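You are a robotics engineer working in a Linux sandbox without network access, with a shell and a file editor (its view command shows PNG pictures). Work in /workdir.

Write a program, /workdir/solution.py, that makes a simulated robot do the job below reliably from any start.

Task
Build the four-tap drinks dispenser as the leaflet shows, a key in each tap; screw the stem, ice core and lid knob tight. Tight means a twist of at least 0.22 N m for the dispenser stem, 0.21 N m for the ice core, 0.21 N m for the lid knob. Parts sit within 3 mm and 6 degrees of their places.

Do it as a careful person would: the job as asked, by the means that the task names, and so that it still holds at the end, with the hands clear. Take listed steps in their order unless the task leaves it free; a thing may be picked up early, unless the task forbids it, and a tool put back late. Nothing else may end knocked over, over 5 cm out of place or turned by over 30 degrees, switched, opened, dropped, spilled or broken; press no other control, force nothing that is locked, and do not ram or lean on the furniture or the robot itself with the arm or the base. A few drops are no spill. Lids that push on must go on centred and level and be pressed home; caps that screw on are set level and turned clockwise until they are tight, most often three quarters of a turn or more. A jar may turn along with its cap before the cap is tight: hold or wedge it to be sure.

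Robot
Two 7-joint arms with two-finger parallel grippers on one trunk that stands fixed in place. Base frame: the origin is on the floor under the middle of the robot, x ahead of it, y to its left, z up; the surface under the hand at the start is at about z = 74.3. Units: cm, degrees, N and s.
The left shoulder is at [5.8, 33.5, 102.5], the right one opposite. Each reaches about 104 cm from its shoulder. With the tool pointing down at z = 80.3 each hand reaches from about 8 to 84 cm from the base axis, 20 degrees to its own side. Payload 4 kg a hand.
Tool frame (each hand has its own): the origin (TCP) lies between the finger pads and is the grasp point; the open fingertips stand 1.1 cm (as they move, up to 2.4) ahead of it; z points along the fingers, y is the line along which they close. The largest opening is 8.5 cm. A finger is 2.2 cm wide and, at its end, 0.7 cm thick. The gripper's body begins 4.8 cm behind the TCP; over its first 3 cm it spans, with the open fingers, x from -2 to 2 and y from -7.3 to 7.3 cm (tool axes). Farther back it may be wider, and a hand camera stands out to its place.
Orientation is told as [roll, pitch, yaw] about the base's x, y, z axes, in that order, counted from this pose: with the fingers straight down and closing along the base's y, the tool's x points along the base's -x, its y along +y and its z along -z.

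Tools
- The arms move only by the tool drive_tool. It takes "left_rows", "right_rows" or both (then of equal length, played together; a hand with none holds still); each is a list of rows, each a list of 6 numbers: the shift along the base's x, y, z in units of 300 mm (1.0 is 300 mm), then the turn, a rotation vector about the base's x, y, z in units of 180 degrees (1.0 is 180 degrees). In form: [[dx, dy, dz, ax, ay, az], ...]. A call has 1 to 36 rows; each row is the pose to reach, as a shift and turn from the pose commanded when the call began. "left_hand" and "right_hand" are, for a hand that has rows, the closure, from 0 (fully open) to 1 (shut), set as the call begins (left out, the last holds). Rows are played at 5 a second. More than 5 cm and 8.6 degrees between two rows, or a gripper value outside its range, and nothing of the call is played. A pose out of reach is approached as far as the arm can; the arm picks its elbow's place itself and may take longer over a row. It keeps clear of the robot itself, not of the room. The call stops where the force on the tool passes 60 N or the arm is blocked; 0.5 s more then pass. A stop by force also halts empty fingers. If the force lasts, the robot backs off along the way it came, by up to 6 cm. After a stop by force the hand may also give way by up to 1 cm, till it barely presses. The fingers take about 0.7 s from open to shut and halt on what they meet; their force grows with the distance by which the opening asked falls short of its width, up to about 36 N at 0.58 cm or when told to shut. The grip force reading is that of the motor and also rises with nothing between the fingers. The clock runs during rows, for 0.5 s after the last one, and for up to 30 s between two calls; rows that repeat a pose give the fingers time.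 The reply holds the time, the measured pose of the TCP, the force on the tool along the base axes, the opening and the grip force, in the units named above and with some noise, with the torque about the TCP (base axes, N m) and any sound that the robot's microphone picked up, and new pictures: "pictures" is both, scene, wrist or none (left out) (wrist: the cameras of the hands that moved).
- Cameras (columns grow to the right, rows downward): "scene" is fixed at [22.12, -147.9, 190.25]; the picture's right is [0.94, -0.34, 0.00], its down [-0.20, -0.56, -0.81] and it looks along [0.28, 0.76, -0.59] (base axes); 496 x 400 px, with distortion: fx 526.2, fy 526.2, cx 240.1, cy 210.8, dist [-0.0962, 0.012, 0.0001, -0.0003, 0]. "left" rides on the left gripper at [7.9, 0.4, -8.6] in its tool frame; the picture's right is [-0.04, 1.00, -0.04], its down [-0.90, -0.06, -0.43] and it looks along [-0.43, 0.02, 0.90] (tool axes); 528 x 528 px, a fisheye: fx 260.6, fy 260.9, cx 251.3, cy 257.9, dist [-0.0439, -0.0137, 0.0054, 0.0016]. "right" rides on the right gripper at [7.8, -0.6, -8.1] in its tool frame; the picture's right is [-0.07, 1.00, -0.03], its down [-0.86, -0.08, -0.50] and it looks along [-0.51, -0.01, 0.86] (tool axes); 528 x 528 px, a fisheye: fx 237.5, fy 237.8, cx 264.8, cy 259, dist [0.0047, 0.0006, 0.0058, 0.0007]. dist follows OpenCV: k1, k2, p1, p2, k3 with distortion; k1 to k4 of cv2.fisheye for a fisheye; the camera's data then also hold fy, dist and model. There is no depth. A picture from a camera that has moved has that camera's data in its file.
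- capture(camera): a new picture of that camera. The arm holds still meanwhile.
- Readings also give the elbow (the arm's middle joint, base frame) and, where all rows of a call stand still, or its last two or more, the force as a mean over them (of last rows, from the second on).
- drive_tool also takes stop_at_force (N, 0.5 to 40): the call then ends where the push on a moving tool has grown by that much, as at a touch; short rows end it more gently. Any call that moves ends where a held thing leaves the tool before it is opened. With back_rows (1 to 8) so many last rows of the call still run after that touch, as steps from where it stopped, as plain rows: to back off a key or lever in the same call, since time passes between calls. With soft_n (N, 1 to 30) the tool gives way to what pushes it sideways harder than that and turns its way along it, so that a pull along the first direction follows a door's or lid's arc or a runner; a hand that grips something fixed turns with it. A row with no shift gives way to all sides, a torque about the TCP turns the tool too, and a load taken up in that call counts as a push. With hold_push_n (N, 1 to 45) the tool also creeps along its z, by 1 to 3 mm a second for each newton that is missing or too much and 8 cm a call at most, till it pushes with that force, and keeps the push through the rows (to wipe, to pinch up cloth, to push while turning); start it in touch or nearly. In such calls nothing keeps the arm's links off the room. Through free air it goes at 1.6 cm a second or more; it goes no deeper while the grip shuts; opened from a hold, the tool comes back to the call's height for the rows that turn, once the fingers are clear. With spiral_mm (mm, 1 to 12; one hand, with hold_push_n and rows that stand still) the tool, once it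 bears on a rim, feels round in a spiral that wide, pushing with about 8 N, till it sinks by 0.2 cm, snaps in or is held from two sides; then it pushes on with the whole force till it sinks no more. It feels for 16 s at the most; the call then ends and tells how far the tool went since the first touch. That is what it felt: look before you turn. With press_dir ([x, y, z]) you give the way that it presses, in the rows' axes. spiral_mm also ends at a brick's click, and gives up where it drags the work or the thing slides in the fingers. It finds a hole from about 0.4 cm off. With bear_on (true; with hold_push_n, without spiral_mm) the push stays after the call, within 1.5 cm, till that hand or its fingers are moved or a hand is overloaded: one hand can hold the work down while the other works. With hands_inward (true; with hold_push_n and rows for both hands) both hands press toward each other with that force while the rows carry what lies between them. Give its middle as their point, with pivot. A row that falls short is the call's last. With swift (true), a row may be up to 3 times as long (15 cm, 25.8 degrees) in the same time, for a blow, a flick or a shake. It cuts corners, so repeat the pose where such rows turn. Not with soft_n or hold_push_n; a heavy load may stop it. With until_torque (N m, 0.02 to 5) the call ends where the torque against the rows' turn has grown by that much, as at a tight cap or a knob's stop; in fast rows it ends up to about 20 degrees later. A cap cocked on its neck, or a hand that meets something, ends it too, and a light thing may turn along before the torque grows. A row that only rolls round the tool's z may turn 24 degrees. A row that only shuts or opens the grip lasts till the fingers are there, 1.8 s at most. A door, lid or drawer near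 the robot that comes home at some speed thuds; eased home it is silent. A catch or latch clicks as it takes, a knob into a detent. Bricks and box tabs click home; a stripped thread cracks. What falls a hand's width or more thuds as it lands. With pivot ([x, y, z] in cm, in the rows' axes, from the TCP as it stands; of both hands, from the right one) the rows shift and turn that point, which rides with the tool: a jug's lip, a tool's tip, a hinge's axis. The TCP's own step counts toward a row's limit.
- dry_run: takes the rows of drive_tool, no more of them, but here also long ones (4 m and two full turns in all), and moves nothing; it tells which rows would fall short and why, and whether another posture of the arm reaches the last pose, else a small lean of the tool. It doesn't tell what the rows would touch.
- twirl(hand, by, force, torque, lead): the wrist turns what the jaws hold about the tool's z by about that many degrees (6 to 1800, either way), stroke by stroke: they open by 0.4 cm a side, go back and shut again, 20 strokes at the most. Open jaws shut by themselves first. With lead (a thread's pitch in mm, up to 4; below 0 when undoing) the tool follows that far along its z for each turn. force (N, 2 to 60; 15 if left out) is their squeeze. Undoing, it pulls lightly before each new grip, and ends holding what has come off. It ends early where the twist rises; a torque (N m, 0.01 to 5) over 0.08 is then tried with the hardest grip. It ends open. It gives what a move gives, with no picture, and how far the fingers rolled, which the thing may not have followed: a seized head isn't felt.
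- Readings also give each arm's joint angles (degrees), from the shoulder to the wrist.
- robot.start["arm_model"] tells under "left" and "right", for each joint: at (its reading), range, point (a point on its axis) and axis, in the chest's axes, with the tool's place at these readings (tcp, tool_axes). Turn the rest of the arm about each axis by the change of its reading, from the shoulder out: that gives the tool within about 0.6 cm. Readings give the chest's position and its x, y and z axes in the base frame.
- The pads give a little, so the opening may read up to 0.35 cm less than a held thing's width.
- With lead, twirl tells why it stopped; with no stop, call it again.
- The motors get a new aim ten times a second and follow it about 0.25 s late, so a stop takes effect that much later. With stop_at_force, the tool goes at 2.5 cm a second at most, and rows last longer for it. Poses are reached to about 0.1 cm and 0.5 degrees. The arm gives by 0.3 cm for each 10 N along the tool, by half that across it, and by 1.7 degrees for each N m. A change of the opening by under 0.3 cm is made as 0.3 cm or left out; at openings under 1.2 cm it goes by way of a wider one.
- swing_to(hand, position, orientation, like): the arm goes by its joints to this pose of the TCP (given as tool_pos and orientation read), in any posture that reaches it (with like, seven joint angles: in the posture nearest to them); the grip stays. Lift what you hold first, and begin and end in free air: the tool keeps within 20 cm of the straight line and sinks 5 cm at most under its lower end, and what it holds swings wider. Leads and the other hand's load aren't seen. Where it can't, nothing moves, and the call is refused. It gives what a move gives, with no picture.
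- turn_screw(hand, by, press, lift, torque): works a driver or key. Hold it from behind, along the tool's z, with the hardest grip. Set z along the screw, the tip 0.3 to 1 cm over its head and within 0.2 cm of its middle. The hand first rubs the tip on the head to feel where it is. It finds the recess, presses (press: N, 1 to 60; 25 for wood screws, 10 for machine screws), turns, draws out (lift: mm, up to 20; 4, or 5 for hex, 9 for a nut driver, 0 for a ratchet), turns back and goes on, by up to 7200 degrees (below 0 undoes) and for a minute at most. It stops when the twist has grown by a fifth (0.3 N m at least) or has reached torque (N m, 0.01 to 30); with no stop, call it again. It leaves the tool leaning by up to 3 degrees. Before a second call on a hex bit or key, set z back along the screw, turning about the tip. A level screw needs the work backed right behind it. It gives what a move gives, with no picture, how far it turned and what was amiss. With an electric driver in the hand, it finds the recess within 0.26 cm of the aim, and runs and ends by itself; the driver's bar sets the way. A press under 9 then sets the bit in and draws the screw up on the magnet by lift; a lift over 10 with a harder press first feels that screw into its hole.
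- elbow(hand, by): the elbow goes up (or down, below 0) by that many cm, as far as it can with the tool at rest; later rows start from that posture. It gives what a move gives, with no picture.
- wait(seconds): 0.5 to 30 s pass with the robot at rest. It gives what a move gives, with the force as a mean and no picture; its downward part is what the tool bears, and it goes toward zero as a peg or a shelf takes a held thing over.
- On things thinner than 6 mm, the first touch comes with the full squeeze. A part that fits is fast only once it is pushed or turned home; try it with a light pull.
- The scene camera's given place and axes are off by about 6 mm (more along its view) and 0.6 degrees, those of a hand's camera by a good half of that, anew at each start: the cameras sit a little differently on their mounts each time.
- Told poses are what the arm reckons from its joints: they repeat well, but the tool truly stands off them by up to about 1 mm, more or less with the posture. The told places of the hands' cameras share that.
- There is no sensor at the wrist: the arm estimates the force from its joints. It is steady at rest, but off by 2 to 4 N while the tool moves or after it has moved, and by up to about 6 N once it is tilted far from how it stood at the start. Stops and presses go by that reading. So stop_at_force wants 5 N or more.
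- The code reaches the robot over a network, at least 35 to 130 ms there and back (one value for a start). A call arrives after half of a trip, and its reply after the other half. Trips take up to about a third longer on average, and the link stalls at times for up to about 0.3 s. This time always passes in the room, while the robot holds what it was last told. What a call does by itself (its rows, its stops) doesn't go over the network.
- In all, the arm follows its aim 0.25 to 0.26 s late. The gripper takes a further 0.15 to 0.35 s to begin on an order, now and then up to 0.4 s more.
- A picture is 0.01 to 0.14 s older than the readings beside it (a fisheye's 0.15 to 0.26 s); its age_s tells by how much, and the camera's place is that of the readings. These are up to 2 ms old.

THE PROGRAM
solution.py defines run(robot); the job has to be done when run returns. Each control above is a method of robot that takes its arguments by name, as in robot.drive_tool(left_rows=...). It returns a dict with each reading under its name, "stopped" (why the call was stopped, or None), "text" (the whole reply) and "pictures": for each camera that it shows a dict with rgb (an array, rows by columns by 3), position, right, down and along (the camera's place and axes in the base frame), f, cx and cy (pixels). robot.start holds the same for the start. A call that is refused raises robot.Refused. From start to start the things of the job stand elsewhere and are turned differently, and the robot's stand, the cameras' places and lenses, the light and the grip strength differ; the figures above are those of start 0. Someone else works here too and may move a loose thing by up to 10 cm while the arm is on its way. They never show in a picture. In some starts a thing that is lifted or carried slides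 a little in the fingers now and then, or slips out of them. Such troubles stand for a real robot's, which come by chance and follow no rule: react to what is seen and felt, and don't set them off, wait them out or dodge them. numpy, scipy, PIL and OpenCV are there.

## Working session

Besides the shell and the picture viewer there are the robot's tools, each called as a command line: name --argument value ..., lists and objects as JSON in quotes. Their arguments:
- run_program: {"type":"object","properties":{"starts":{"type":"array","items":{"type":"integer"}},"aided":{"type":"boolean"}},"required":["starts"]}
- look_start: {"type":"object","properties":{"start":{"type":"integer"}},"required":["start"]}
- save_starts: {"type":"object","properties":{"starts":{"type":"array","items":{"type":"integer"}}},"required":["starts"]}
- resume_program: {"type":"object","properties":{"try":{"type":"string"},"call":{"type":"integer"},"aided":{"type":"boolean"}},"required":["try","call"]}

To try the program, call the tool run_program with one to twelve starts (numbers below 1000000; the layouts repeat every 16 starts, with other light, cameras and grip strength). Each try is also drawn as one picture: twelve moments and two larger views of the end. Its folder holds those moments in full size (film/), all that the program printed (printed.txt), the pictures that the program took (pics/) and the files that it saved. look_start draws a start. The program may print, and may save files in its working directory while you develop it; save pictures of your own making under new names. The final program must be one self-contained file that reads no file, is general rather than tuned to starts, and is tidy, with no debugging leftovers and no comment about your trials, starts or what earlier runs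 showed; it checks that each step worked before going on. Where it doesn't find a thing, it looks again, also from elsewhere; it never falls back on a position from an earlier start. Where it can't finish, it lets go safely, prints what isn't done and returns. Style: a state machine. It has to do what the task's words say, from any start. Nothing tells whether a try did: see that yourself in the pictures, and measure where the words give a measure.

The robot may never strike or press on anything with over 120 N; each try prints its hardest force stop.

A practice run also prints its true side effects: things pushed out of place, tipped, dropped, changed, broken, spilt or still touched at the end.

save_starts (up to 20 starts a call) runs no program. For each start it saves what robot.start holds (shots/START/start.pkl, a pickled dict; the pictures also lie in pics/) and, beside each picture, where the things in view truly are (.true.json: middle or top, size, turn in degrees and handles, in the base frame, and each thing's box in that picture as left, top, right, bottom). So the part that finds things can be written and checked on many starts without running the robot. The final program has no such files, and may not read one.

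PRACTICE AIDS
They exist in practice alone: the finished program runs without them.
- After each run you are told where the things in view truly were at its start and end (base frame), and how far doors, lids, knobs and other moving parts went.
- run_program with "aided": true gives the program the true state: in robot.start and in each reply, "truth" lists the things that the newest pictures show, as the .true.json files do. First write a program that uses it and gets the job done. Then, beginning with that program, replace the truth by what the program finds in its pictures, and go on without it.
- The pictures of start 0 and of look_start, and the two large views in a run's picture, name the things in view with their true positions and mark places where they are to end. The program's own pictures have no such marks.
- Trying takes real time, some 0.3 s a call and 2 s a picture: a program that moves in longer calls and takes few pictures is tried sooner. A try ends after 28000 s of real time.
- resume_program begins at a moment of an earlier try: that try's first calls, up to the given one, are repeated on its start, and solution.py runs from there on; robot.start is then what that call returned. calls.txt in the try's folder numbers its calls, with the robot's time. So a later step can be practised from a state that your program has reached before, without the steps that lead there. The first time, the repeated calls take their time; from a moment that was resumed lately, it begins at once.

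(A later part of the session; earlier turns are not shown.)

View /workdir/pics/m116.png

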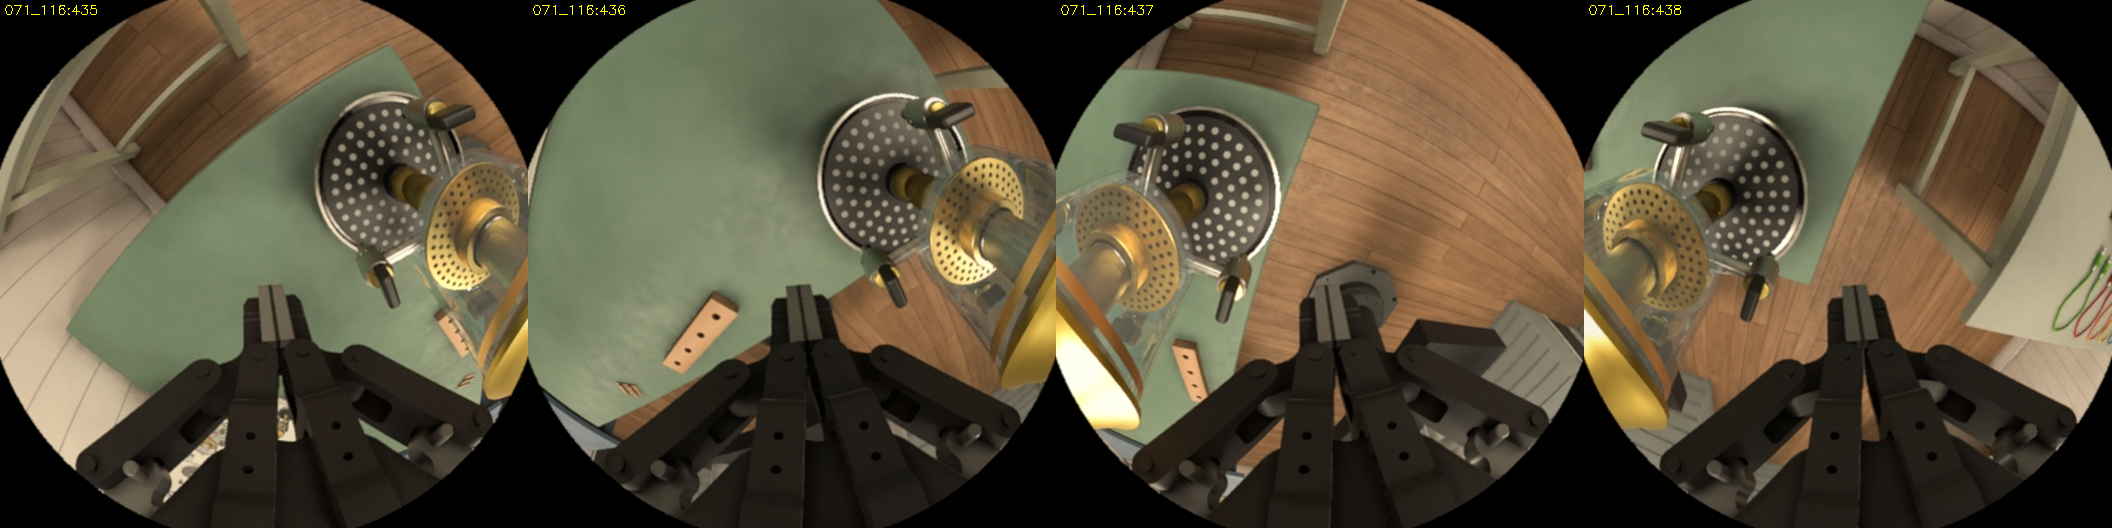

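View /workdir/pics/m.png

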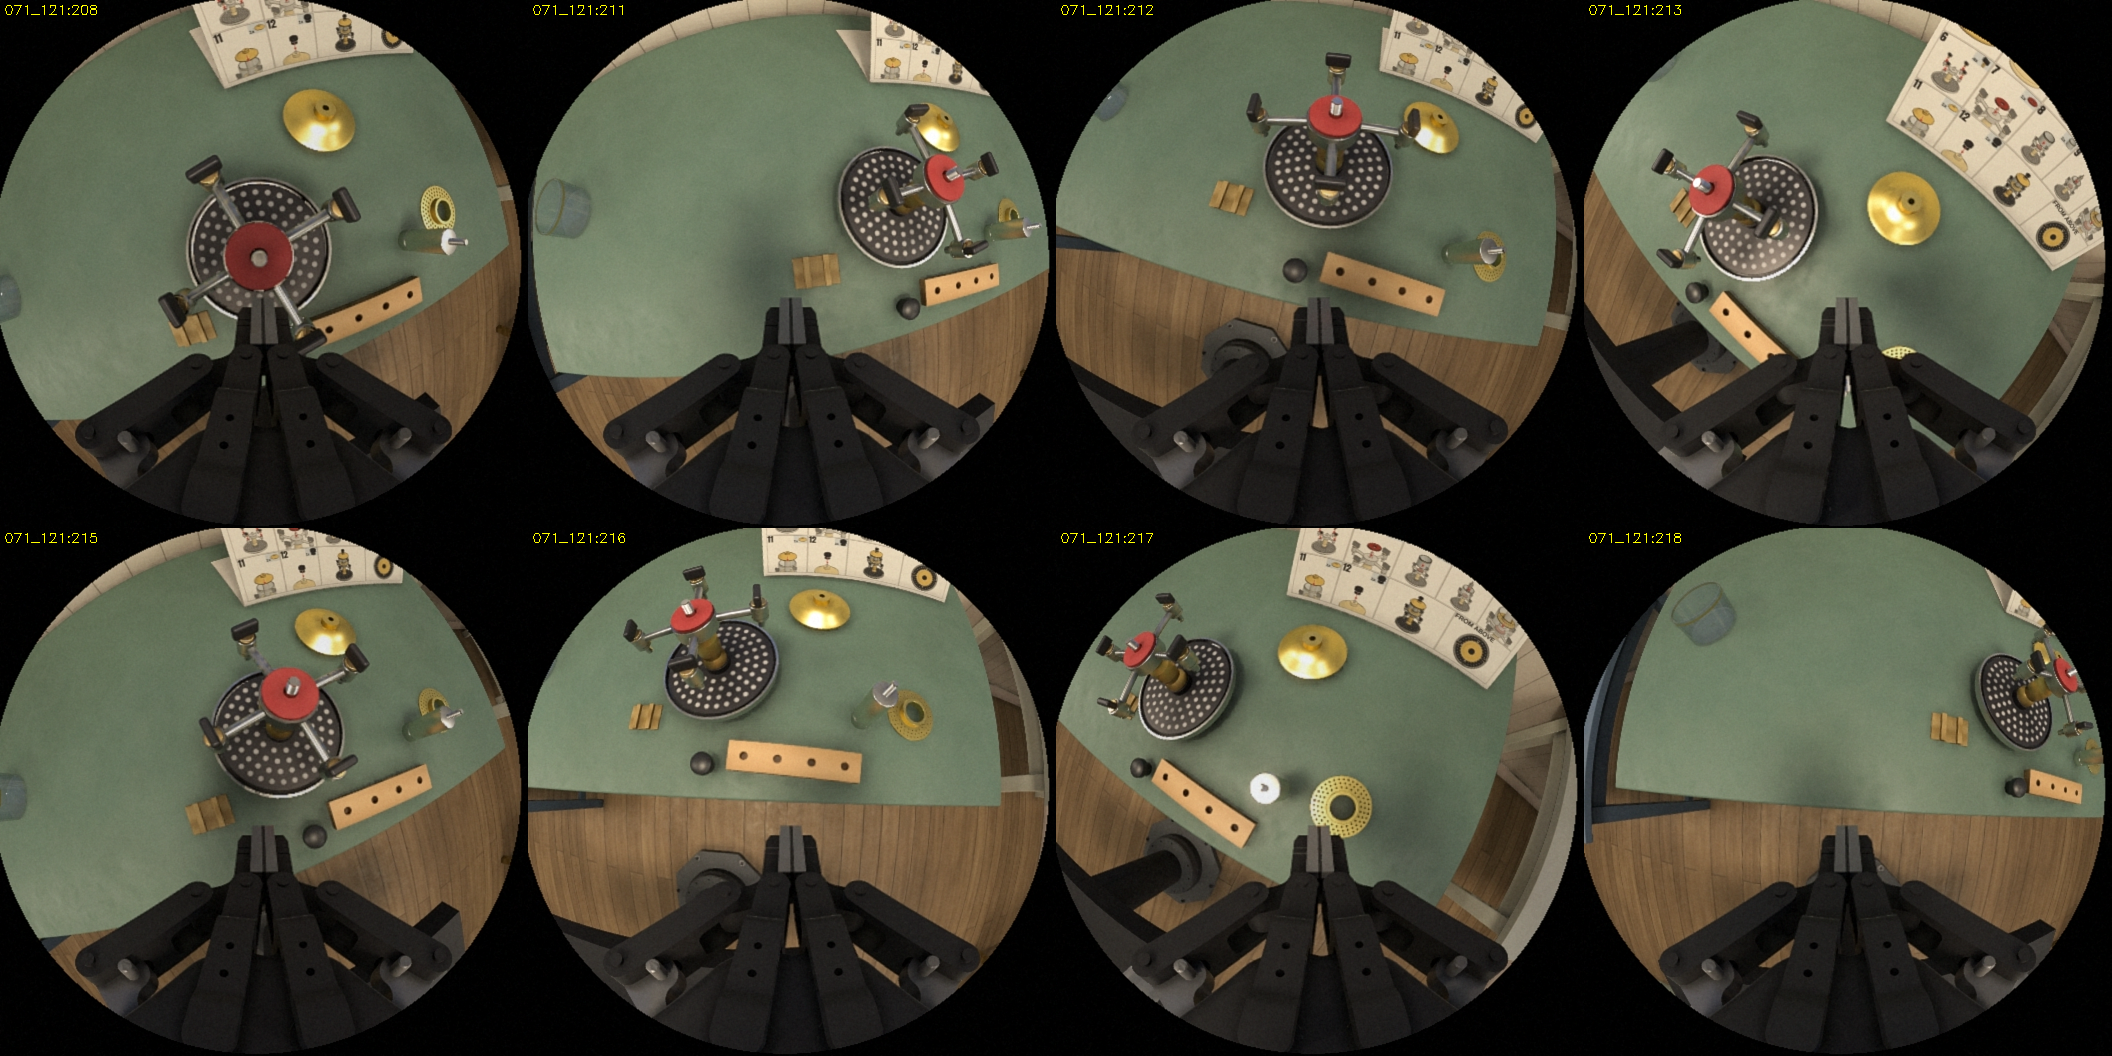

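```bash
cd /workdir/dev; cat src/50_find.py
```

```text
# ---------------------------------------------------------------- finding things

MAP_LOW, MAP_HIGH, MAP_STEP = np.array([30.0, -96.0]), np.array([118.0, 80.0]), 0.16
PLACES = level_grid(MAP_LOW, MAP_HIGH, 2 * MAP_STEP, 0)
CELLS, LAYER = 320, 0.6
ROUGH_TABLE_HEIGHT = 74.3
LEAST_MATCH = 0.22
ROAMING = 10.0


def find_grid(views, z):
    """The drip grid, known by its crowd of dots."""
    dots = np.vstack([bright_dots(view, np.r_[view.eye[:2], z + DOT_HEIGHT], 22) for view in views])
    if len(dots) < 30:
        return None
    middle = dots[cKDTree(dots).query_ball_point(dots, 7.5, return_length=True).argmax()]
    crowd = dots[np.linalg.norm(dots - middle, axis=1) < 11]
    middle = np.percentile(crowd, (4, 96), axis=0).mean(0)
    grid = Thing("drip grid", frame(middle - DOT_HEIGHT * UP), 1.0)
    readings = [reading for view in best_views(grid, views, 4) if (reading := read_dots(view, grid, 2.5))]
    return max(readings, key=lambda reading: len(reading[1]))[0] if readings else None


def outline_spectra(guess):
    """The Fourier transforms of a thing's level edges as seen from above, by their layer."""
    points, tangents = guess.shape.edges(guess.local(guess.middle + [0.1, 0.1, 200]))
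    points, tangents = guess.point(points), tangents @ guess.pose[:3, :3].T
    across = (tangents[:, 0] - 1j * tangents[:, 1]) ** 2 / len(points)
    index = np.round((points - guess.middle)[:, :2] / MAP_STEP).astype(int)
    layers, spectra = np.round(points[:, 2] / LAYER).astype(int), {}
    for layer in np.unique(layers):
        outline = np.zeros((CELLS, CELLS), np.complex64)
        np.add.at(outline, tuple(index[layers == layer].T), across[layers == layer])
        spectra[layer] = fft.fft2(outline).conj()
    return spectra


class Overhead(dict):
    """The Fourier transforms of a view's edges on level layers round the point under the camera."""

    def __init__(self, view, z):
        super().__init__()
        corner = np.round((view.eye[:2] - MAP_LOW) / (2 * MAP_STEP)).astype(int) - CELLS // 4
        corner = np.clip(corner, 0, np.array(PLACES.shape[:2]) - CELLS // 2)
        low = PLACES[tuple(corner)]
        self.view, self.window = view, tuple(slice(c, c + CELLS // 2) for c in corner)
        self.plane = level_grid(low, low + (CELLS - 0.5) * MAP_STEP, MAP_STEP, 0)
        ground = self.plane[::2, ::2] + z * UP
        clear = ndimage.uniform_filter(sample(view.clear_mask, view.project(ground)), 25)
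        self.weight = clear ** 4 * np.exp(-((ground - view.eye)[..., :2] ** 2).sum(-1) / 17 ** 2)

    def __missing__(self, layer):
        view, pixels = self.view, self.view.project(self.plane + layer * LAYER * UP)
        directions = edge_directions(sample(view.smooth, pixels), view.grain)[1]
        self[layer] = fft.fft2((directions[..., 0] + 1j * directions[..., 1]) * sample(view.clear_mask, pixels))
        return self[layer]

    def votes(self, outline):
        """How well an outline shows at each place of the window."""
        response = fft.ifft2(sum(self[layer] * outline[layer] for layer in outline)).real
        return self.weight * cv2.dilate(response, np.ones((5, 5)))[::2, ::2]


def candidates(guesses, views, allowed, count, ways=1):
    """Guesses moved to the allowed places where their outlines show best, with so many of them to a place."""
    overheads, peaks, found = [Overhead(view, guesses[0].floor) for view in views], [], []
    weights = np.full(allowed.shape, 0.15, np.float32)
    for overhead in overheads:
        weights[overhead.window] += overhead.weight
    for guess in guesses:
        outline, score = outline_spectra(guess), np.zeros_like(weights)
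        for overhead in overheads:
            score[overhead.window] += overhead.votes(outline)
        score = cv2.blur(score / weights, (3, 3)) * allowed
        high = (score == cv2.dilate(score, np.ones((9, 9)))) & (score > 0.02)
        peaks += sorted(zip(score[high], PLACES[high], [guess] * high.sum()), key=lambda peak: -peak[0])[:count]
    for _, spot, guess in sorted(peaks, key=lambda peak: -peak[0]):
        if len(found) < count and sum(np.linalg.norm((other.middle - spot)[:2]) < 2 for other in found) < ways:
            found.append(guess.resting(spot + guess.floor * UP))
    return found


def off_colour(thing, view):
    """From 0 to 2: how unlike the thing's colour the picture is where its main solid should be."""
    skin = thing.shape.solids[0].skin()
    inner = thing.point(0.7 * skin + 0.15 * (skin.min(0) + skin.max(0)))
    tint = np.median(tints(sample(view.smooth, view.project(inner))), axis=0)
    return min(2.0, float((((tint - thing.shape.tint) / [0.25, 0.35, 0.6]) ** 2).sum()))


def unhidden(thing, views, others):
    """The share of a thing's edges in the views that the other things do not hide."""
    return sum(len(thing.edges(view, others)[0]) / (len(thing.edges(view)[0]) + 1) for view in views) / len(views)


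def confirm(thing, views, others=()):
    """The thing where its nearest views place it, each on its own, rated by edges and colour."""
    views = best_views(thing, views, 4)
    if not views:
        return thing.moved(thing.pose)
    fits = [settle(thing, [view], 1.0, others) for view in views]
    found = thing.moved(frame(np.median([fit.at for fit in fits], axis=0), best(fits).pose[:3, :3]))
    found.match = (sum(fit.match for fit in fits) / (len(fits) + 0.2)
                   - 0.1 * np.median([off_colour(fit, view) for fit, view in zip(fits, views)]))
    return found


def key_in(seat, size, view, others):
    """The key that the view shows at a seat, turned as it is; None if it shows the tap's bore better."""
    guesses = [Thing("key from above", pose, size) for pose in yawed(seat, 6)[:30]]
    key = search(guesses, [view], shifts_within(0.35, 0.07), others)[0]
    key = refine(key, [view], np.array([0.1, 0.1, 0, 0, 0, 5]), others)
    bore = settle(Thing("tap", shifted(seat, -TAP_FLOOR * size * UP), size), [view], 0.35)
    return replace(key, kind="key") if key.match > max(bore.match, LEAST_MATCH) else None


def key_stuck_in(seat, size, views, others):
    """The key that has jumped up from a seat and leans in the tap's mouth, if the views show such a one."""
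    views = best_views(Thing("key", seat, size), views, 3) or views
    guesses = [Thing("key", seat @ frame(1.2 * size * UP, turn(18 * heading(way)) @ turn(UP * yaw)), size)
               for way, yaw in product(range(0, 360, 45), range(0, 180, 20))]
    guesses = search(guesses, views, shifts_within(0.36, 0.12, np.eye(3)), others, 3)
    key = best([locate(guess, views, others) for guess in guesses])
    return key if key.match > 0.38 and 0.8 < key.at[2] - seat[2, 3] < 2.0 else None


def brass_on(grid, views, others):
    """The spot of the drip grid on which something of brass lies, if any, and the views that show that spot."""
    spots, shown, brass = grid.point(shifts_within(7.8, 0.15) + 2.0 * UP), [], []
    for view in views:
        hidden = [solid.hides(other.local(spots), other.local(view.eye))
                  for other in others for solid in other.shape.solids]
        shown.append(view.sees(spots) & (cKDTree(spots[np.any(hidden, axis=0)]).query(spots)[0] > 0.5))
        yellow = tints(sample(view.smooth, view.project(spots)))[:, 1]
        brass.append(shown[-1] & (yellow > np.median(np.r_[yellow[shown[-1]], BLACK[1]]) + 0.3))
    share = np.sum(brass, axis=0) / (np.sum(shown, axis=0) + 0.3)
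    areas = np.array([share[near].sum() * 0.15 ** 2 for near in cKDTree(spots).query_ball_point(spots, 0.9)])
    n = areas.argmax()
    return spots[n], [view for view, seen in zip(views, shown) if seen[n] and areas[n] > 0.4]


def key_on(grid, views, others):
    """A key that lies on the drip grid, if any: its shank shows on the black, and its blade covers the dots."""
    spot, views = brass_on(grid, views, others)
    if not views:
        return None
    spot[2] = grid.point(DOT_HEIGHT * UP)[2]
    guesses = [Thing("key", pose, grid.size).resting(spot + pose[:3, 2] * [0.7, 0.7, 0])
               for pose in yawed(frame(rotation=turn([SHAPES["key"].leans[0], 0, 0])), 10)]
    keys = [settle(key, views, 0.1, others) for key in search(guesses, views, shifts_within(0.7, 0.1), others, 8)]
    face = shifts_within(1, 0.2, np.array([[1.0, 0, 0], [0, 0, 0.5]])) + [0, 0.3, 2.9]
    for key in keys:
        key.match -= min(tints(sample(view.smooth, view.project(key.point(face))))[:, 2].std() for view in views)
    return best(keys) if best(keys).match > 0.12 else None


def at_rest(thing, z):
    """A thing put down on a level. A key that lies there rests on its collar and its blade."""
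    spot = np.r_[thing.middle[:2], z]
    if thing.kind == "key" and 92 < lean(thing.pose) < 116:
        yaw = bearing(thing.pose[:3, 2]) + 90
        thing = thing.moved(frame(rotation=turn(UP * yaw) @ turn([thing.shape.leans[0], 0, 0])))
    return thing.resting(spot)


def standing(kind, z, size):
    """A kind of thing standing on a level, turned in every way that makes a difference."""
    shape = SHAPES[kind]
    yaws = np.arange(0, 360 / shape.folds, shape.turns) if shape.folds else [0]
    return [Thing(kind, frame(z * UP, turn(UP * yaw)), size) for yaw in yaws]


def tumbled(kind, z, size):
    """The ways in which a kind of thing may have come to rest on a level, or on something low that stands there."""
    shape, guesses = SHAPES[kind], []
    for rise in (0, 1.5, 3.0):
        guesses += standing(kind, z + rise, size)
    for angle in shape.leans:
        count = 1 + int(min(5 * (shape.radius + shape.height), 60) * math.sin(math.radians(angle)))
        spins = np.arange(0, 90, 7.5) if shape.folds > 2 else [0]
        for yaw, spin in product(np.linspace(0, 360, count, endpoint=False), spins):
            thing = Thing(kind, frame(rotation=turn(UP * yaw) @ turn([angle, 0, 0]) @ turn(UP * spin)), size)
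            guesses += [thing.resting((z + rise) * UP) for rise in ((0, 1.5, 3.0) if shape.radius < 2.5 else (0,))]
    return guesses


class Table:
    """The table's top, known by its colour, and the leaflet that stands on it."""
    STEP, LEAFLET_AREA, LEAFLET_HEIGHT = 0.5, 100.0, 28.0

    def __init__(self, views, grid):
        self.z = grid.at[2]
        self.ground = level_grid(MAP_LOW, MAP_HIGH, self.STEP, self.z)
        middle = (np.abs(self.ground[..., 0] - grid.at[0]) < 12) & (np.abs(self.ground[..., 1]) < 35)
        votes, total = 0, 0.004
        for side in {view.side for view in views}:
            seen = [self._seen_in(view) for view in views if view.side == side]
            usual = np.median(np.vstack([tint[middle & (weight > 0.1)] for tint, weight in seen]), axis=0)
            for tint, weight in seen:
                votes += weight * (np.linalg.norm((tint - usual) * [1, 1, 0.15], axis=-1) < 0.11)
                total += weight
        self.bare = (votes / total).astype(np.float32)
        labels, _ = ndimage.label(ndimage.binary_opening(self.bare > 0.5, iterations=3))
        top = (labels == np.bincount(labels[middle & (labels > 0)]).argmax()).astype(np.uint8)
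        cv2.fillConvexPoly(top, cv2.convexHull(cv2.findNonZero(top)), 1)
        self.margins = ndimage.distance_transform_edt(np.pad(top, 1))[1:-1, 1:-1].astype(np.float32) * self.STEP

    def _seen_in(self, view):
        pixels = view.project(self.ground)
        return (tints(sample(cv2.blur(view.rgb, (3, 3)), pixels)),
                (sample(view.clear_mask, pixels) > 0.99) * unit(view.eye - self.ground)[..., 2] ** 6)

    def margin(self, points):
        """How far inside the table's edge the points lie."""
        return sample(self.margins, ((points[..., :2] - MAP_LOW) / self.STEP)[..., ::-1])

    def leaflet(self, things):
        """Pillars around whatever covers much of the table and is none of the things."""
        known = np.vstack([thing.pillars() for thing in things])
        covered = (self.bare < 0.3) & (self.margins > 0) & (room_at(self.ground, known) > 1.5)
        labels, _ = ndimage.label(ndimage.binary_opening(covered, iterations=4))
        large = (labels > 0) & (np.bincount(labels.ravel())[labels] * self.STEP ** 2 > self.LEAFLET_AREA)
        points = self.ground[::6, ::6][ndimage.binary_erosion(large, iterations=3)[::6, ::6]]
        return points[:, [0, 1, 2, 2]] * [1, 1, 0, 1] + [0, 0, 2.5, self.LEAFLET_HEIGHT]


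class Scene:
    """What stands where: loose parts, the parts built so far, and the things to leave alone."""
    LARGE = ("foot", "drip pan", "tap ring", "globe", "strainer", "lid", "key block")
    SMALL = ("stem", "ice core", "knob", "seal")

    def __init__(self, views, mounts):
        grid = find_grid(views, ROUGH_TABLE_HEIGHT)
        if grid is None:
            raise Setback("the drip grid was not found")
        grid = Thing(grid.kind, shifted(grid.pose, (ROUGH_TABLE_HEIGHT - grid.at[2]) * UP), 1.0)
        self.size, self.loose, self.built, self.fixtures, self.lost = 1.0, [grid], [], [], []
        self._calibrate(views, mounts)
        self.table, self.leaflet = Table(views, grid), np.zeros((0, 4))
        self._discover(self.LARGE, views, 3)
        self.leaflet = self.table.leaflet(self.things)
        for _ in range(2):
            self._calibrate(views, mounts)
        self.table.z = grid.at[2]
        self._discover(self.SMALL, views, 8)
        self._find_keys(views)
        if (seal := self.named("seal")) and seal.at[2] > self.table.z + 0.5:
            self.fixtures.append(Thing("seal rest", frame([*seal.at[:2], self.table.z]), self.size))

    def _calibrate(self, views, mounts):
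        sightings = [(thing, view, *marks) for thing in self.loose for view in views
                     if thing.shape.tint != GLASS and (marks := read_marks(view, thing))]
        self.size = calibrate(sightings, mounts, self.size)
        for thing in self.things:
            thing.size = self.size
            thing.pose = shifted(thing.pose, (self.loose[0].at[2] - thing.at[2]) * UP)

    def _discover(self, kinds, views, tries):
        """Add a standing thing of each of these kinds, where nothing else stands."""
        allowed, found = (self.table.margin(PLACES) > 1) & (room_at(PLACES, self.pillars()) > 0.8), []
        for kind in kinds:
            rises = [0, SHAPES["seal rest"].height] if kind == "seal" else [0]
            guesses = [guess for rise in rises for guess in standing(kind, self.table.z + rise * self.size, self.size)]
            found += [confirm(guess, views) for guess in candidates(guesses, views, allowed, tries)]
        self._adopt([thing for thing in found if thing.match > LEAST_MATCH])

    def _adopt(self, found):
        """Add the best find of each kind, unless a better one of another kind has its place."""
        added = []
        for thing in sorted(found, key=lambda thing: -thing.match - 0.02 * thing.shape.radius):
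            if all(other.kind != thing.kind and room_at(thing.middle, other.pillars()) > 1 for other in added):
                added.append(thing)
                (self.fixtures if thing.shape.tint == WOOD else self.loose).append(thing)

    def _find_keys(self, views):
        """Add the keys that stand in the key block."""
        block = self.named("key block")
        if block is None or not best_views(block, views, 1):
            return
        block.pose = settle(block, best_views(block, views, 4), 0.8).pose
        for slot in KEY_SLOTS:
            guesses = [key.moved(shifted(key.pose, block.point(slot))) for key in standing("key", 0, self.size)]
            showing = best_views(guesses[0], views, 4) or views
            key = settle(search(guesses, showing, shifts_within(0.3, 0.1), [block])[0], showing, 0.1, [block])
            if key.certain and "key" in self.missing:
                self.loose.append(key)

    def _find_key_on_grid(self, views):
        """Add a key that has fallen from its tap onto the drip grid."""
        grid = self.named("drip grid")
        if "key" in self.missing and self.named("tap ring") in self.built:
            above = [thing for thing in self.near(grid) if thing.floor > grid.floor]
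            self.loose += filter(None, [key_on(grid, views, above)])

    @property
    def things(self):
        return self.built + self.loose + self.fixtures

    @property
    def missing(self):
        """The kinds of which fewer things are known than the job has."""
        needed = Counter([part.kind for part in LEAFLET] + ["key block"])
        return set(needed - Counter(thing.kind for thing in self.things))

    @property
    def key_seats(self):
        """The poses of keys that stand crosswise in the taps."""
        ring = self.named("tap ring")
        return [frame([*ring.point(tap[:3, 3])[:2], ring.at[2] + TAP_FLOOR * self.size],
                      turn(UP * bearing((ring.pose @ tap)[:3, 1]))) for tap in TAPS]

    def askew(self, limit):
        """The built keys that are more than so many degrees from crosswise, each with its seat."""
        return [(key, seat) for key in self.built if key.kind == "key" for seat in self.key_seats
                if apart(key.pose, seat) < 1 and abs(key.pose[:3, 0] @ seat[:3, 1]) > math.radians(limit)]

    def at_tap(self, thing):
        """Whether a thing is a key up at the taps."""
        return thing.kind == "key" and thing.floor > self.table.z + 10

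    def named(self, kind):
        return next((thing for thing in self.things if thing.kind == kind), None)

    def waiting(self, kind):
        return [thing for thing in self.loose if thing.kind == kind]

    def pillars(self, without=(), roaming=0.0):
        """Pillars around everything; those of loose parts wider by as much as someone may have moved them."""
        return np.vstack([self.leaflet] + [thing.pillars() + [0, 0, roaming * (thing in self.loose), 0]
                                           for thing in self.things if thing not in without]
                         + [thing.pillars() + [0, 0, ROAMING, 0] for thing in self.lost if roaming])

    def roof(self, thing):
        """The built parts that hang over a thing, if it lies in or right beside the drip pan."""
        return [other for other in self.built if thing.middle[2] < min(other.floor - 1, self.table.z + 8)
                and apart(other.pose, thing.pose) < 9 + thing.radius]

    def near(self, thing):
        """The things that may hide some of a thing."""
        return [other for other in self.things if other is not thing and (rise := other.top[2] - thing.floor) > 0.2
                and np.linalg.norm((thing.middle - other.middle)[:2]) < thing.radius + other.radius + rise]

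    def build(self, thing):
        self.loose.remove(thing)
        self.built.append(thing)

    def with_built(self, thing, pose):
        """The scene as it would be with a loose part built in at a pose."""
        scene = copy(self)
        scene.loose = [other for other in self.loose if other is not thing]
        scene.built = self.built + [thing.moved(pose)]
        return scene

    def lose(self, thing):
        """Note that a thing is no longer where it was. A key at the block casts doubt on all that stands there."""
        doubtful, block = [thing], self.named("key block")
        if thing.kind == "key" and block and room_at(thing.middle, block.pillars()) < 1:
            doubtful = [block] + [key for key in self.waiting("key") if room_at(key.middle, block.pillars()) < 1]
        self.lost += doubtful
        for things in (self.built, self.loose, self.fixtures):
            things[:] = [other for other in things if other not in doubtful]

    def follow(self, thing, view):
        """Put a loose thing exactly where the view shows it. In the shade of the dispenser it shows but faintly."""
        seen = settle(thing, [view], 1.0, self.near(thing))
        if not seen.certain and thing.kind != "key":
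            seen = settle(thing, [view], 3.0, self.near(thing))
        least = LEAST_MATCH * (0.6 if self.roof(thing) else 1) + 0.1 * apart(seen.pose, thing.pose)
        if not seen.certain and seen.match < least:
            raise Setback("it is not where it was")
        thing.pose = seen.pose

    def review(self, views, without=()):
        """Lose the loose parts that these views should show well, and do not."""
        for thing in [thing for thing in self.loose if thing.kind != "key" and thing not in without]:
            good = [view for view in best_views(thing, views, 3) if unit(view.eye - thing.middle)[2] > 0.6
                    and unhidden(thing, [view], self.near(thing)) > 0.7]
            if good and max(settle(thing, [view], 0.6, self.near(thing)).match for view in good) < LEAST_MATCH:
                self.lose(thing)

    def review_keys(self, views):
        """From a view of each tap: how the ring is turned now, which taps have a key, and how these are turned."""
        ring, hiding = self.named("tap ring"), [thing for thing in self.built if thing.kind != "key"]
        guesses = [ring.moved(turned(ring.pose, UP * angle)) for angle in range(-45, 45)]
        ring.pose = settle(search(guesses, views, shifts_within(0.2, 0.1), hiding)[0], views, 0.1, hiding).pose
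        self.built, self.lost = list(hiding), [thing for thing in self.lost if thing.kind != "key"]
        self.loose = [thing for thing in self.loose if not self.at_tap(thing)]
        for seat, view in zip(self.key_seats, views):
            if key := key_stuck_in(seat, self.size, views, hiding):
                self.loose.append(key)
            elif key := key_in(seat, self.size, view, hiding):
                self.built.append(key.moved(frame(seat[:3, 3], key.pose[:3, :3])))
            else:
                self.lost.append(Thing("key", frame([*seat[:2, 3], self.table.z]), self.size))
        self._find_key_on_grid(views)
        self.lost = [thing for thing in self.lost if thing.kind in self.missing]

    def rated(self, guesses, views):
        """Fits from guesses at a stray thing, rated by edges and colour."""
        found = []
        for guess in guesses:
            if len(showing := best_views(guess, views, 3)) < 2:
                continue
            others = self.near(guess)
            thing = locate(guess, showing, others)
            if thing.kind == "key" and any(thing.share_inside(other) > 1 / 3 for other in others):
                continue
            thing.match *= min(1.0, unhidden(thing, showing, others) / 0.6)
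            thing.match -= 0.1 * np.median([off_colour(thing, view) for view in showing])
            if lean(thing.pose) < (4 if thing.at[2] < self.table.z + 0.35 else 1.5):
                thing.pose = uprighted(thing.pose, thing.middle)
            rise = thing.floor - self.table.z
            if rise < (0.8 if thing.kind == "globe" else 0.35):
                thing.pose = at_rest(thing, self.table.z).pose
            known = [other for other in self.things if other.kind == thing.kind]
            if rise > -0.6 and all(np.linalg.norm(thing.middle - other.middle) > 2 for other in known):
                found.append(thing)
        return found

    def strays(self, kind, views):
        """Rated fits of a kind of thing, however it has come to rest."""
        ways = tumbled(kind, self.table.z, self.size)
        allowed = (self.table.margin(PLACES) > 1) & (room_at(PLACES, self.leaflet) > 0)
        guesses = candidates(ways, views, allowed, 18, ways=3) + [thing for thing in self.lost if thing.kind == kind]
        if SHAPES[kind].radius < 2.5:
            guesses += candidates(ways, views, allowed & (room_at(PLACES, self.pillars()) > 0), 6, ways=2)
        found = self.rated(guesses, views)
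        if found and (first := best(found)).match > LEAST_MATCH:
            guesses = [way.resting(np.r_[first.middle[:2], way.floor])
                       for way in ways if abs(way.floor - first.floor) < 1]
            showing = best_views(first, views, 3) or views
            found += self.rated(search(guesses, showing, shifts_within(0.9, 0.15), keep=3), views)
        return found

    def regain(self, views):
        """Add the missing things that these views show."""
        if "key block" in self.missing:
            self._discover(["key block"], views, 3)
            self._find_keys(views)
        self._find_key_on_grid(views)
        self._adopt([thing for kind in sorted(self.missing - {"key block"})
                     for thing in self.strays(kind, views) if thing.certain])
```

```bash
cd /workdir/dev; cat src/70_plan.py
```

```text
# ---------------------------------------------------------------- the leaflet

@dataclass(frozen=True)
class Part:
    """How a kind of part is held and where it goes, at the nominal size."""
    kind: str
    seat: float          # its bottom over the table once it is in place
    entry: float         # its bottom over the table where it can first catch on the way down
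    support: str         # the built part by which it is aimed
    width: float         # what the fingers close on
    tips: float          # how far over its bottom the fingertips stay
    tilt: float = 45.0   # how far the hand may be tilted as it sets the part in
    rim: float = 0.0     # the radius at which it is pinched by its wall
    waist: tuple = ()    # when it lies: how far along it is taken, and its width there
    twist: float = 0.0   # N m to which it is screwed
    proof: float = 9.0   # by how many degrees the hand is wound up to prove that twist
    weight: float = 3.0  # N
    rub: int = 0         # after so many misses it is rubbed round where it catches, till it sinks
    stir: float = 0.0    # the radius at which it is led round as it sinks into a rim
    offers: int = 8      # after so many misses it is put back and taken anew
    slack: float = 0.85  # a touch nearer to its seat than this means that it has gone in
    stop: float = -0.6   # how far over its seat the hand stops at the latest; it drops the rest of the way
    play: tuple = (0, 0, 1.3, 0, 15, 0)   # how it can slide and swing in the fingers


NEVER = 99
LEAFLET = [
    Part("foot", 0.0, 1.0, "", 2.26, 1.75, weight=14.8, rub=NEVER),
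    Part("drip pan", 1.55, 5.4, "foot", 0.45, 0.38, tilt=38, rim=8.15, rub=NEVER, play=(0, 0, 0, 8, 8, 8)),
    Part("drip grid", 1.85, 5.4, "foot", 3.6, 1.3),
    Part("stem", 4.07, 5.4, "foot", 3.39, 5.7, tilt=0, waist=(4.1, 3.0), twist=0.22),
    Part("tap ring", 9.6, 13.85, "stem", 4.82, 1.8),
    *[Part("key", 11.5, 13.2, "tap ring", 0.75, 2.15, tilt=30, waist=(2.85, 2.44), rub=NEVER, slack=1.35,
           play=(0,) * 6)] * 4,
    Part("seal", 13.2, 15.65, "tap ring", 4.52, 0.03, tilt=20, rub=4, slack=0.7, stop=0.3),
    Part("globe", 13.7, 15.65, "stem", 0.69, 5.6, tilt=50, rim=4.6, rub=NEVER, play=(0, 0, 1.3, 0, 8, 8)),
    Part("ice core", 14.2, 15.65, "stem", 3.03, 6.2, tilt=0, waist=(5.0, 3.0), twist=0.21, proof=6.0),
    Part("strainer", 14.2, 26.1, "ice core", 4.11, 0.45, tilt=0, rub=NEVER, slack=6.35, stop=4.9),
    Part("lid", 21.23, 26.1, "ice core", 2.64, 2.55, rub=NEVER, stir=0.27, offers=4, slack=0.22),
    Part("knob", 24.97, 26.1, "ice core", 3.0, 1.0, tilt=0, waist=(2.15, 3.0), twist=0.21),
]
PARTS = {part.kind: part for part in LEAFLET}


# ---------------------------------------------------------------- planning

TILTS = (0, 10, 20, 30, 38, 45, 50)
SIDE_GRIPS = [(1.2, 0), (0.4, 0), (0.4, 25), (0.4, -25)]   # how far past a lying part's axis, and how far round it
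LOW_TILTS = (-60, -50, -40, -30, -10, 15, 40, 50, 60)      # for a key that lies in a tight spot
BACK_OFF = 3.5                                             # how far the hand first draws back from under the taps
TIPPING_LEAN = 70                                          # stood on its edge like this, the strainer falls upright
# For a key that has to go in beside the globe: the tilt, how far off the pads' middle it is held, and a cost.
END_GRIPS = [(tilt, 0.55, 40) for tilt in (-20, -10, 0, 45)] + [(20, 0.55, 60), (0, 0.8, 60), (2, 0.8, 60)]
OPENING, NARROW_OPENING, NUDGE_GAP = 1.8, 0.8, 0.7
UNWORKABLE = 1000.0


@dataclass
class Transfer:
    """One arm's carrying of one part, to its seat or to a spot on the table."""
    arm: Arm
    thing: Thing
    width: float
    opening: float            # how much wider than the part the fingers come down
    grip: np.ndarray          # the tool's pose in the part's frame
    to_seat: bool
    cost: float
    goal: np.ndarray = None   # the part's pose when it is set down
    drawn: bool = False       # it is slid along the table

    @property
    def works(self):
        return self.cost < UNWORKABLE


def cheapest(moves):
    return min(moves, key=lambda move: move.cost)


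def lies(thing):
    return bool(PARTS[thing.kind].waist) and lean(thing.pose) > 45


def overturned(thing):
    return thing.kind == "strainer" and lean(thing.pose) > 135


def pinch(point, width, yaw, tilt, across):
    """The tool's pose with its fingertips down at a point's level, and the point so far off their middle."""
    rise = (1.1 - abs(across)) * abs(math.sin(math.radians(tilt)))
    return frame(point + rise * UP, tool_axes(yaw, tilt)) @ frame([across, 0, -fingertip(width)])


def grips(thing, most_tilt):
    """The ways to hold a thing: its width there, an array of like tool poses in its frame, and a cost."""
    part, size, folds = PARTS[thing.kind], thing.size, thing.shape.folds
    if lies(thing):
        point, width = thing.point(part.waist[0] * UP), part.waist[1] * size
        for (depth, roll), tilt, side in product(SIDE_GRIPS[:1 if folds else None], range(-50, 51, 10), (90, -90)):
            tips = point - min(depth, point[2] - thing.floor - 0.1) * UP
            pose = pinch(tips, width, bearing(thing.pose[:3, 0]) + side, tilt, np.clip(tilt / 40, -1.1, 1.1))
            pose = turned(pose, roll * thing.pose[:3, 2], point)
            yield width, np.linalg.inv(thing.pose) @ pose[None], (depth < 1) * (4 + abs(tilt) / 5)
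        return
    if overturned(thing):
        for tilt, side in product((60, 52, -52), (1, -1)):
            grip = pinch(np.array([-tilt / 150, 2.8 * side * size, -0.9]), 2.6 * size, 0, tilt, 1.1 * np.sign(tilt))
            yield 2.6 * size, UPSIDE_DOWN @ yawed(grip, 15, np.zeros(3)), 0
        return
    tilts = {sign * tilt for tilt in TILTS for sign in (1, -1 if lean(thing.pose) > 4 else 1) if tilt <= most_tilt}
    for tilt, side in product(sorted(tilts), (1, -1) if part.rim else (0,)):
        grip = pinch(size * np.array([0, side * part.rim, part.tips]), size * part.width, 45 * (folds == 4), tilt,
                     0 if part.rim else np.clip(tilt / 45, -0.55, 0.55))
        yield size * part.width, yawed(grip, 360 / (folds or 24), np.zeros(3)), 0
    for tilt, across, cost in END_GRIPS if thing.kind == "key" else ():
        width = size * part.waist[1]
        yield width, yawed(pinch(size * part.tips * UP, width, 90, tilt, across), 180, np.zeros(3)), cost


def low_grips(key):
    """The ways to fish a lying key out of a tight spot: by its blade or from end to end, and also askew."""
    spans = [(*PARTS["key"].waist, 90), (key.shape.height / 2, key.shape.height, 0)]
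    for (along, width, yaw), skew, tilt, side in product(spans, range(-30, 31, 15), LOW_TILTS, (0, 180)):
        tips, width = np.r_[key.point(along * UP)[:2], key.floor + 0.1], width * key.size
        pose = pinch(tips, width, bearing(key.pose[:3, 0]) + yaw + skew + side, tilt, np.clip(tilt / 40, -1.1, 1.1))
        yield width, np.linalg.inv(key.pose) @ pose[None], (90 - yaw) / 20 + abs(skew) / 3


def excess(value, start, scale):
    """A cost that is 0 up to start, and 1 at a distance of scale beyond it."""
    return np.maximum((value - start) / scale, 0) ** 2


def strain(arm, poses, lift, weight, balls, pillars, floor):
    """What it costs the arm to stand at each of the poses, over a floor, and to rise from there."""
    burden = arm.burden(poses, weight)
    lowest = (poses[:, 2, :3] @ balls[:, :3].T + poses[:, 2, 3:] - balls[:, 3] - 0.8 * (balls[:, 2] < -4)).min(1)
    cost = excess(burden, EASY_BURDEN, 1.5) + 1.5 * (1 + poses[:, 2, 2])
    cost += UNWORKABLE * ((burden > FULL_BURDEN) | (lowest < floor - 0.1) | (poses[:, 2, 2] > -0.42))
    for rise in (lift, 0):
        reach, forearm, bend, roll = arm.posture(frame(rise * UP) @ poses)
        cost += excess(reach, 66, 4) + excess(reach, 42, -6) + excess(bend, 35, -15) + excess(bend, 95, 12)
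        cost += 0.3 * (roll / 100) ** 2 + excess(np.abs(roll), 115, 20)
        cost += UNWORKABLE * ((reach > FULL_REACH) | (bend < 12) | (bend > 110) | (np.abs(roll) > ROLL_LIMIT))
    pillars = pillars - [0, 0, 0, 2] * (pillars[:, 3:] < floor + 0.3)
    for n in np.nonzero(cost < UNWORKABLE)[0]:
        limb = [np.r_[-WRIST_BACK * UP - k * forearm[n] @ poses[n, :3, :3], 5.0] for k in (7, 14, 21)]
        room = clearance(poses[n:n + 1], np.vstack([balls, limb]), pillars)[0]
        cost[n] += excess(room, 1.6, -0.7) + UNWORKABLE * (room < 0.2)
    return cost


def stooping(poses, balls, roof):
    """What it costs the hand to stand at each of the poses under some things, and to draw back from there."""
    hanging = np.vstack([thing.moved(UPSIDE_DOWN @ thing.pose).pillars() for thing in roof])
    room = np.minimum(*[clearance(UPSIDE_DOWN @ poses @ frame(-back * UP), balls, hanging) for back in (0, BACK_OFF)])
    return excess(room, 1.6, -0.5) + UNWORKABLE * (room < 0.3)


class Planner:
    """Chooses the building site, and for each part an arm, a grip and, if need be, a stop on the way."""

    def __init__(self, scene, arms):
        self.scene, self.arms, self.site = scene, arms, None
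        self.failed = []   # tool poses at which a grasp has come to nothing

    def seats(self, kind):
        """Where the next part of this kind may go."""
        scene, support = self.scene, self.scene.named(PARTS[kind].support)
        if kind == "key":
            return [seat for seat in scene.key_seats if all(apart(seat, thing.pose) > 2 for thing in scene.built)]
        return [frame([*(support.at if support else self.site)[:2], scene.table.z + PARTS[kind].seat * scene.size])]

    def goals(self, kind):
        """An array of the seats, each turned in every way that is allowed."""
        return np.vstack([yawed(seat, 180 if kind == "key" else 15) for seat in self.seats(kind)])

    def seated(self, thing):
        """Whether a part sits in its seat."""
        return (lean(thing.pose) < (2.5 if thing.kind == "lid" else 4)
                and any(np.linalg.norm(thing.at - seat[:3, 3]) < 0.4 for seat in self.seats(thing.kind)))

    def transfer(self, thing, goals=None, to_seat=False, without=()):
        """The cheapest way to carry a thing in one go to one of some goals. Without goals, only to take hold of it."""
        scene, part, moves = self.scene, PARTS[thing.kind], []
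        under = [other for other in scene.built if to_seat and LEAFLET.index(PARTS[other.kind]) <= LEAFLET.index(part)]
        beside, roof = scene.pillars([thing, *without, *under]), scene.roof(thing)
        around = beside if to_seat and apart(thing.pose, goals[0]) < 1 else scene.pillars([thing, *without, *roof])
        lift = max([5.0] + [other.top[2] + 1 - goals[0, 2, 3] for other in under])
        weight = 0 if goals is None else part.weight * scene.size ** 3
        fished = thing.kind == "key" and lies(thing) and (goals is None or lean(goals[0]) > 45)
        ways = low_grips(thing) if fished else grips(thing, part.tilt if to_seat else TILTS[-1])
        for arm, opening, (width, holds, extra) in product(self.arms, (OPENING, NARROW_OPENING), ways):
            balls, starts = hand_balls(round(width + opening, 1)), thing.pose @ holds
            costs = strain(arm, starts, 5.0, weight, balls, around, thing.floor) + extra + 5 * (OPENING - opening)
            if roof and costs.min() < UNWORKABLE:
                costs += stooping(starts, balls, roof)
            for pose in self.failed:
                costs += 4 * (np.linalg.norm((starts - pose) * [1, 1, 1, 0.2], axis=(1, 2)) < 1)
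            move = Transfer(arm, thing, width, opening, holds[costs.argmin()], to_seat, costs.min())
            if goals is not None and move.works:
                costs = strain(arm, goals @ move.grip, lift, weight, balls, beside, scene.table.z)
                costs += np.abs(arm.posture(goals @ move.grip)[3] - arm.posture(thing.pose @ move.grip)[3]) / 150
                move.goal, move.cost = goals[costs.argmin()], move.cost + costs.min()
            moves.append(move)
        return cheapest(moves)

    def key_moves(self):
        """The moves of the cheapest way to share out the waiting keys among the empty taps."""
        seats = self.seats("key")
        moves = [[self.transfer(key, yawed(seat, 180), True) for seat in seats] for key in self.scene.waiting("key")]
        sharings = [[row[n] for row, n in zip(moves, order)] for order in permutations(range(len(seats)), len(moves))]
        return min(sharings, key=lambda sharing: sum(move.cost for move in sharing))

    def to_seat(self, thing):
        """The cheapest way to a part's seat; for the tap ring, with what the keys will cost then."""
        if thing.kind != "tap ring":
            return self.transfer(thing, self.goals(thing.kind), True)
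        seat = self.seats(thing.kind)[0]
        moves = [self.transfer(thing, yawed(turned(seat, UP * yaw), 90), True) for yaw in range(0, 90, 15)]
        for move in moves:
            if move.works:
                later = Planner(self.scene.with_built(thing, move.goal), self.arms)
                move.cost += sum(min(key.cost, 60) for key in later.key_moves()) / 4
        return cheapest(moves)

    def overreach(self, arm, kind, points, height, tilt):
        """Roughly, the wrist's distance beyond easy reach with a part's bottom at a height over the points."""
        part = PARTS[kind]
        sine, cosine = math.sin(math.radians(tilt)), math.cos(math.radians(tilt))
        length = WRIST_BACK + fingertip(part.width)
        gain = length * sine * (0.7 if SHAPES[kind].folds else 1)
        level = np.linalg.norm(points[..., :2] - arm.shoulder[:2], axis=-1) - gain
        rise = self.scene.table.z + (height + part.tips) * self.scene.size + length * cosine - arm.shoulder[2]
        return np.hypot(level, rise) - EASY_REACH

    def best_site(self):
        """The spot to build on: within reach for every step, and with few parts to clear out of the way."""
        scene, foot = self.scene, self.scene.named("foot")
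        spots = np.vstack([foot.at, level_grid((42, -62), (76, 62), 1.0, scene.table.z).reshape(-1, 3)])
        cost = 0.01 * np.linalg.norm(spots - foot.at, axis=1) + 0.5 * (np.arange(len(spots)) > 0)
        cost += excess(scene.table.margin(spots), 9.5, -2) ** 2 + excess(room_at(spots, scene.leaflet), 16, -2)
        for thing in scene.fixtures + [thing for thing in scene.loose if thing is not foot]:
            room = room_at(spots, thing.pillars()) / scene.size
            if thing.kind in ("key block", "seal rest", "key"):
                cost += excess(room, {"key block": 10.2, "seal rest": 8.8, "key": 13.5}[thing.kind], -1.3) ** 2
            else:
                cost += np.minimum(excess(room, self.room_needed(thing) + 2, -2), 1.2)
        top = 0
        for part in dict.fromkeys(LEAFLET):
            thing, ways = scene.named(part.kind), []
            for arm in self.arms:
                relay = thing is not None and self.overreach(arm, part.kind, thing.at, 5, part.tilt) > 1.5
                beyond = self.overreach(arm, part.kind, spots, top + 1, part.tilt) + TAP_RADIUS * (part.kind == "key")
                ways.append(excess(beyond, -1, 3) ** 2 + relay * (UNWORKABLE if part.kind == "key" else 1.2))
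            cost += np.min(ways, axis=0)
            top = max(top, part.seat + SHAPES[part.kind].height)
        return spots[cost.argmin()]

    @staticmethod
    def room_needed(thing):
        """How far from the dispenser's axis a waiting part has to keep."""
        return {"drip pan": 7.7, "drip grid": 9.4, "stem": 9.6, "seal": 9.6}.get(thing.kind, 10.4)

    def in_the_way(self, thing):
        """Whether a waiting part stands too near the site, or has fallen over or onto something."""
        return thing.kind != "key" and (
            room_at(self.site, thing.pillars()) < self.room_needed(thing) * thing.size or lean(thing.pose) > 4
            or (thing.floor > self.scene.table.z + 0.3 and thing.kind != "seal"))

    def sequel(self, thing, pose):
        """What it will cost to go on with a thing from a pose: to stand it up if it lies there, else to seat it."""
        later = thing.moved(pose)
        if not lies(later):
            return self.transfer(later, self.goals(thing.kind), True, [thing]).cost
        upright = yawed(frame([*later.middle[:2], later.floor]), 15)
        return UNWORKABLE if self.scene.roof(later) else self.transfer(later, upright, False, [thing]).cost

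    def set_aside(self, thing, onward=False, lying=False):
        """Stand a thing on a free spot, or lay it there crosswise to the arm; an overturned one goes on its edge.

        With onward, the spot is one from which it can then be taken to its seat.
        """
        scene, site, part = self.scene, self.site, PARTS[thing.kind]
        angle, spin = (TIPPING_LEAN, 15) if overturned(thing) else (thing.shape.leans[0] * lying, 360)
        model = thing.moved(frame(rotation=turn([angle, 0, 0])))
        spots = level_grid((42, -70), (86, 70), 1.5, scene.table.z).reshape(-1, 3)
        arm = min(self.arms, key=lambda arm: np.linalg.norm(site - arm.shoulder))
        distance = np.linalg.norm(spots - thing.at, axis=1)
        room, margin = room_at(spots, scene.pillars([thing])), scene.table.margin(spots)
        cost = 0.03 * distance + excess(distance, 6, -2) + excess(margin, model.radius + 5, -2)
        cost += excess(room, max(model.radius + 3, 8), -2.5) ** 2
        cost += excess(np.linalg.norm(spots - site, axis=1), 15 + model.radius, -2)
        cost += excess(self.overreach(arm, part.kind, spots, 5, 0 if lying else part.tilt / 2), -3, 3)
        cost += UNWORKABLE * ((np.minimum(room, margin) < model.radius + 1) | (not self.transfer(thing).works))
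        moves = []
        while cost.min() < UNWORKABLE and len(moves) < 25 and not any(move.cost < 5 + len(moves) for move in moves):
            spot = spots[cost.argmin()]
            goals = yawed(model.resting(spot).pose, 15, spot)
            goals = goals[np.abs(goals[:, :3, 2] @ heading(bearing(spot - arm.shoulder))) < 0.4]
            move = self.transfer(thing, np.vstack([goals @ turning for turning in yawed(frame(), spin)]))
            if (onward or lying or thing.kind == "key") and move.works:
                move.cost += min(self.sequel(thing, move.goal), UNWORKABLE if onward else 50)
            move.cost += cost.min()
            moves.append(move)
            cost[np.linalg.norm(spots - spot, axis=1) < 6] = UNWORKABLE
        if moves and cheapest(moves).works:
            return cheapest(moves)
        return self.set_aside(thing, lying=True) if lies(thing) and not lying else None

    def neighbours(self, thing):
        """The parts near a thing that can be set aside."""
        return [other for other in self.scene.loose
                if other is not thing and other.kind != "key" and apart(other.pose, thing.pose) < 22]

    def unblock(self, thing, seats=None):
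        """Carry off a neighbour that keeps the hand from a thing, or from a grip that suits one of some seats."""
        def works(*without):
            return self.transfer(thing, seats, seats is not None, without).works

        others = self.neighbours(thing)
        if works() or not works(*others):
            return None
        others.sort(key=lambda other: (not works(other), apart(other.pose, thing.pose)))
        return next(filter(None, map(self.set_aside, others)), None)

    def draw_nearer(self, thing):
        """Slide a thing toward the shoulder that cannot lift it from so far, or first clear its way."""
        move, radius = self.transfer(thing), thing.radius + 0.8
        if not move.works:
            return None
        inward, pillars = bearing(move.arm.shoulder - thing.at), self.scene.pillars([thing])
        way = max((thing.at + np.outer([1.5, 3], heading(inward + angle)) for angle in (0, -25, 25, -50, 50)),
                  key=lambda points: min(room_at(points, pillars).min(), radius))
        if room_at(way, pillars).min() >= radius:
            return replace(move, goal=frame(way[-1], thing.pose[:3, :3]), drawn=True)
        others = [other for other in self.neighbours(thing) if room_at(way, other.pillars()).min() < radius]
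        return next(filter(None, map(self.set_aside, others)), None)

    def next_key(self):
        """The next move that brings a key nearer to a tap."""
        moves = self.key_moves()
        move = min(moves, key=lambda move: (not move.works, np.linalg.norm((move.thing.at - self.site)[:2])))
        if lies(move.thing) and self.scene.roof(move.thing):
            return self.set_aside(move.thing, lying=True) or self.unblock(move.thing)
        if move.works:
            return move
        return self.unblock(move.thing, self.goals("key")) or self.set_aside(move.thing, onward=True)

    def nudges(self, askew):
        """For each askew key within reach: an arm, and the poses through which the sides of its fingers square it.

        They first brush past the blade's outer end, then press on its face, and draw back.
        """
        nudges, scene = [], self.scene
        for key, seat in askew:
            face, inward = key.moved(seat).point([0, -0.33, 2.75]), seat[:3, 1]
            poses = np.array([turned(pinch(face, NUDGE_GAP, bearing(-side * inward), side * tilt, -1.1 * side),
                                     slant * inward, face)
                              for side, tilt, slant in product((1, -1), (-3, *TILTS), range(-24, 25, 8))])
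            costs = np.array([strain(arm, poses, 5.0, 0, hand_balls(NUDGE_GAP), scene.pillars([key]), scene.table.z)
                              for arm in self.arms])
            if costs.min() < UNWORKABLE:
                arm, pose = self.arms[costs.min(1).argmin()], poses[costs.min(0).argmin()]
                aside = math.copysign(2.0, np.prod(key.pose[:3, 0] @ seat[:3, :2]))
                steps = [(aside, -0.55), (0, -0.55), (0, 0.2), (0, -1.0)]
                nudges.append((arm, [shifted(pose, seat[:3, :2] @ step) for step in steps]))
        return nudges

    def advance(self, kind):
        """The next move that brings a waiting part of this kind nearer to its seat."""
        scene = self.scene
        if scene.built or self.site is None:
            self.site = scene.built[0].at if scene.built else self.best_site()
        for thing in sorted(scene.loose, key=lambda thing: -thing.top[2]):
            if thing.kind != kind and self.in_the_way(thing) and (move := self.set_aside(thing) or self.unblock(thing)):
                return move
        if kind == "key":
            return self.next_key()
        thing = scene.waiting(kind)[0]
        if lean(thing.pose) < 4 and (move := self.to_seat(thing)).works:
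            return move
        move = self.set_aside(thing, onward=not overturned(thing)) or self.unblock(thing)
        return self.draw_nearer(thing) if move is None and kind == "foot" else move
```

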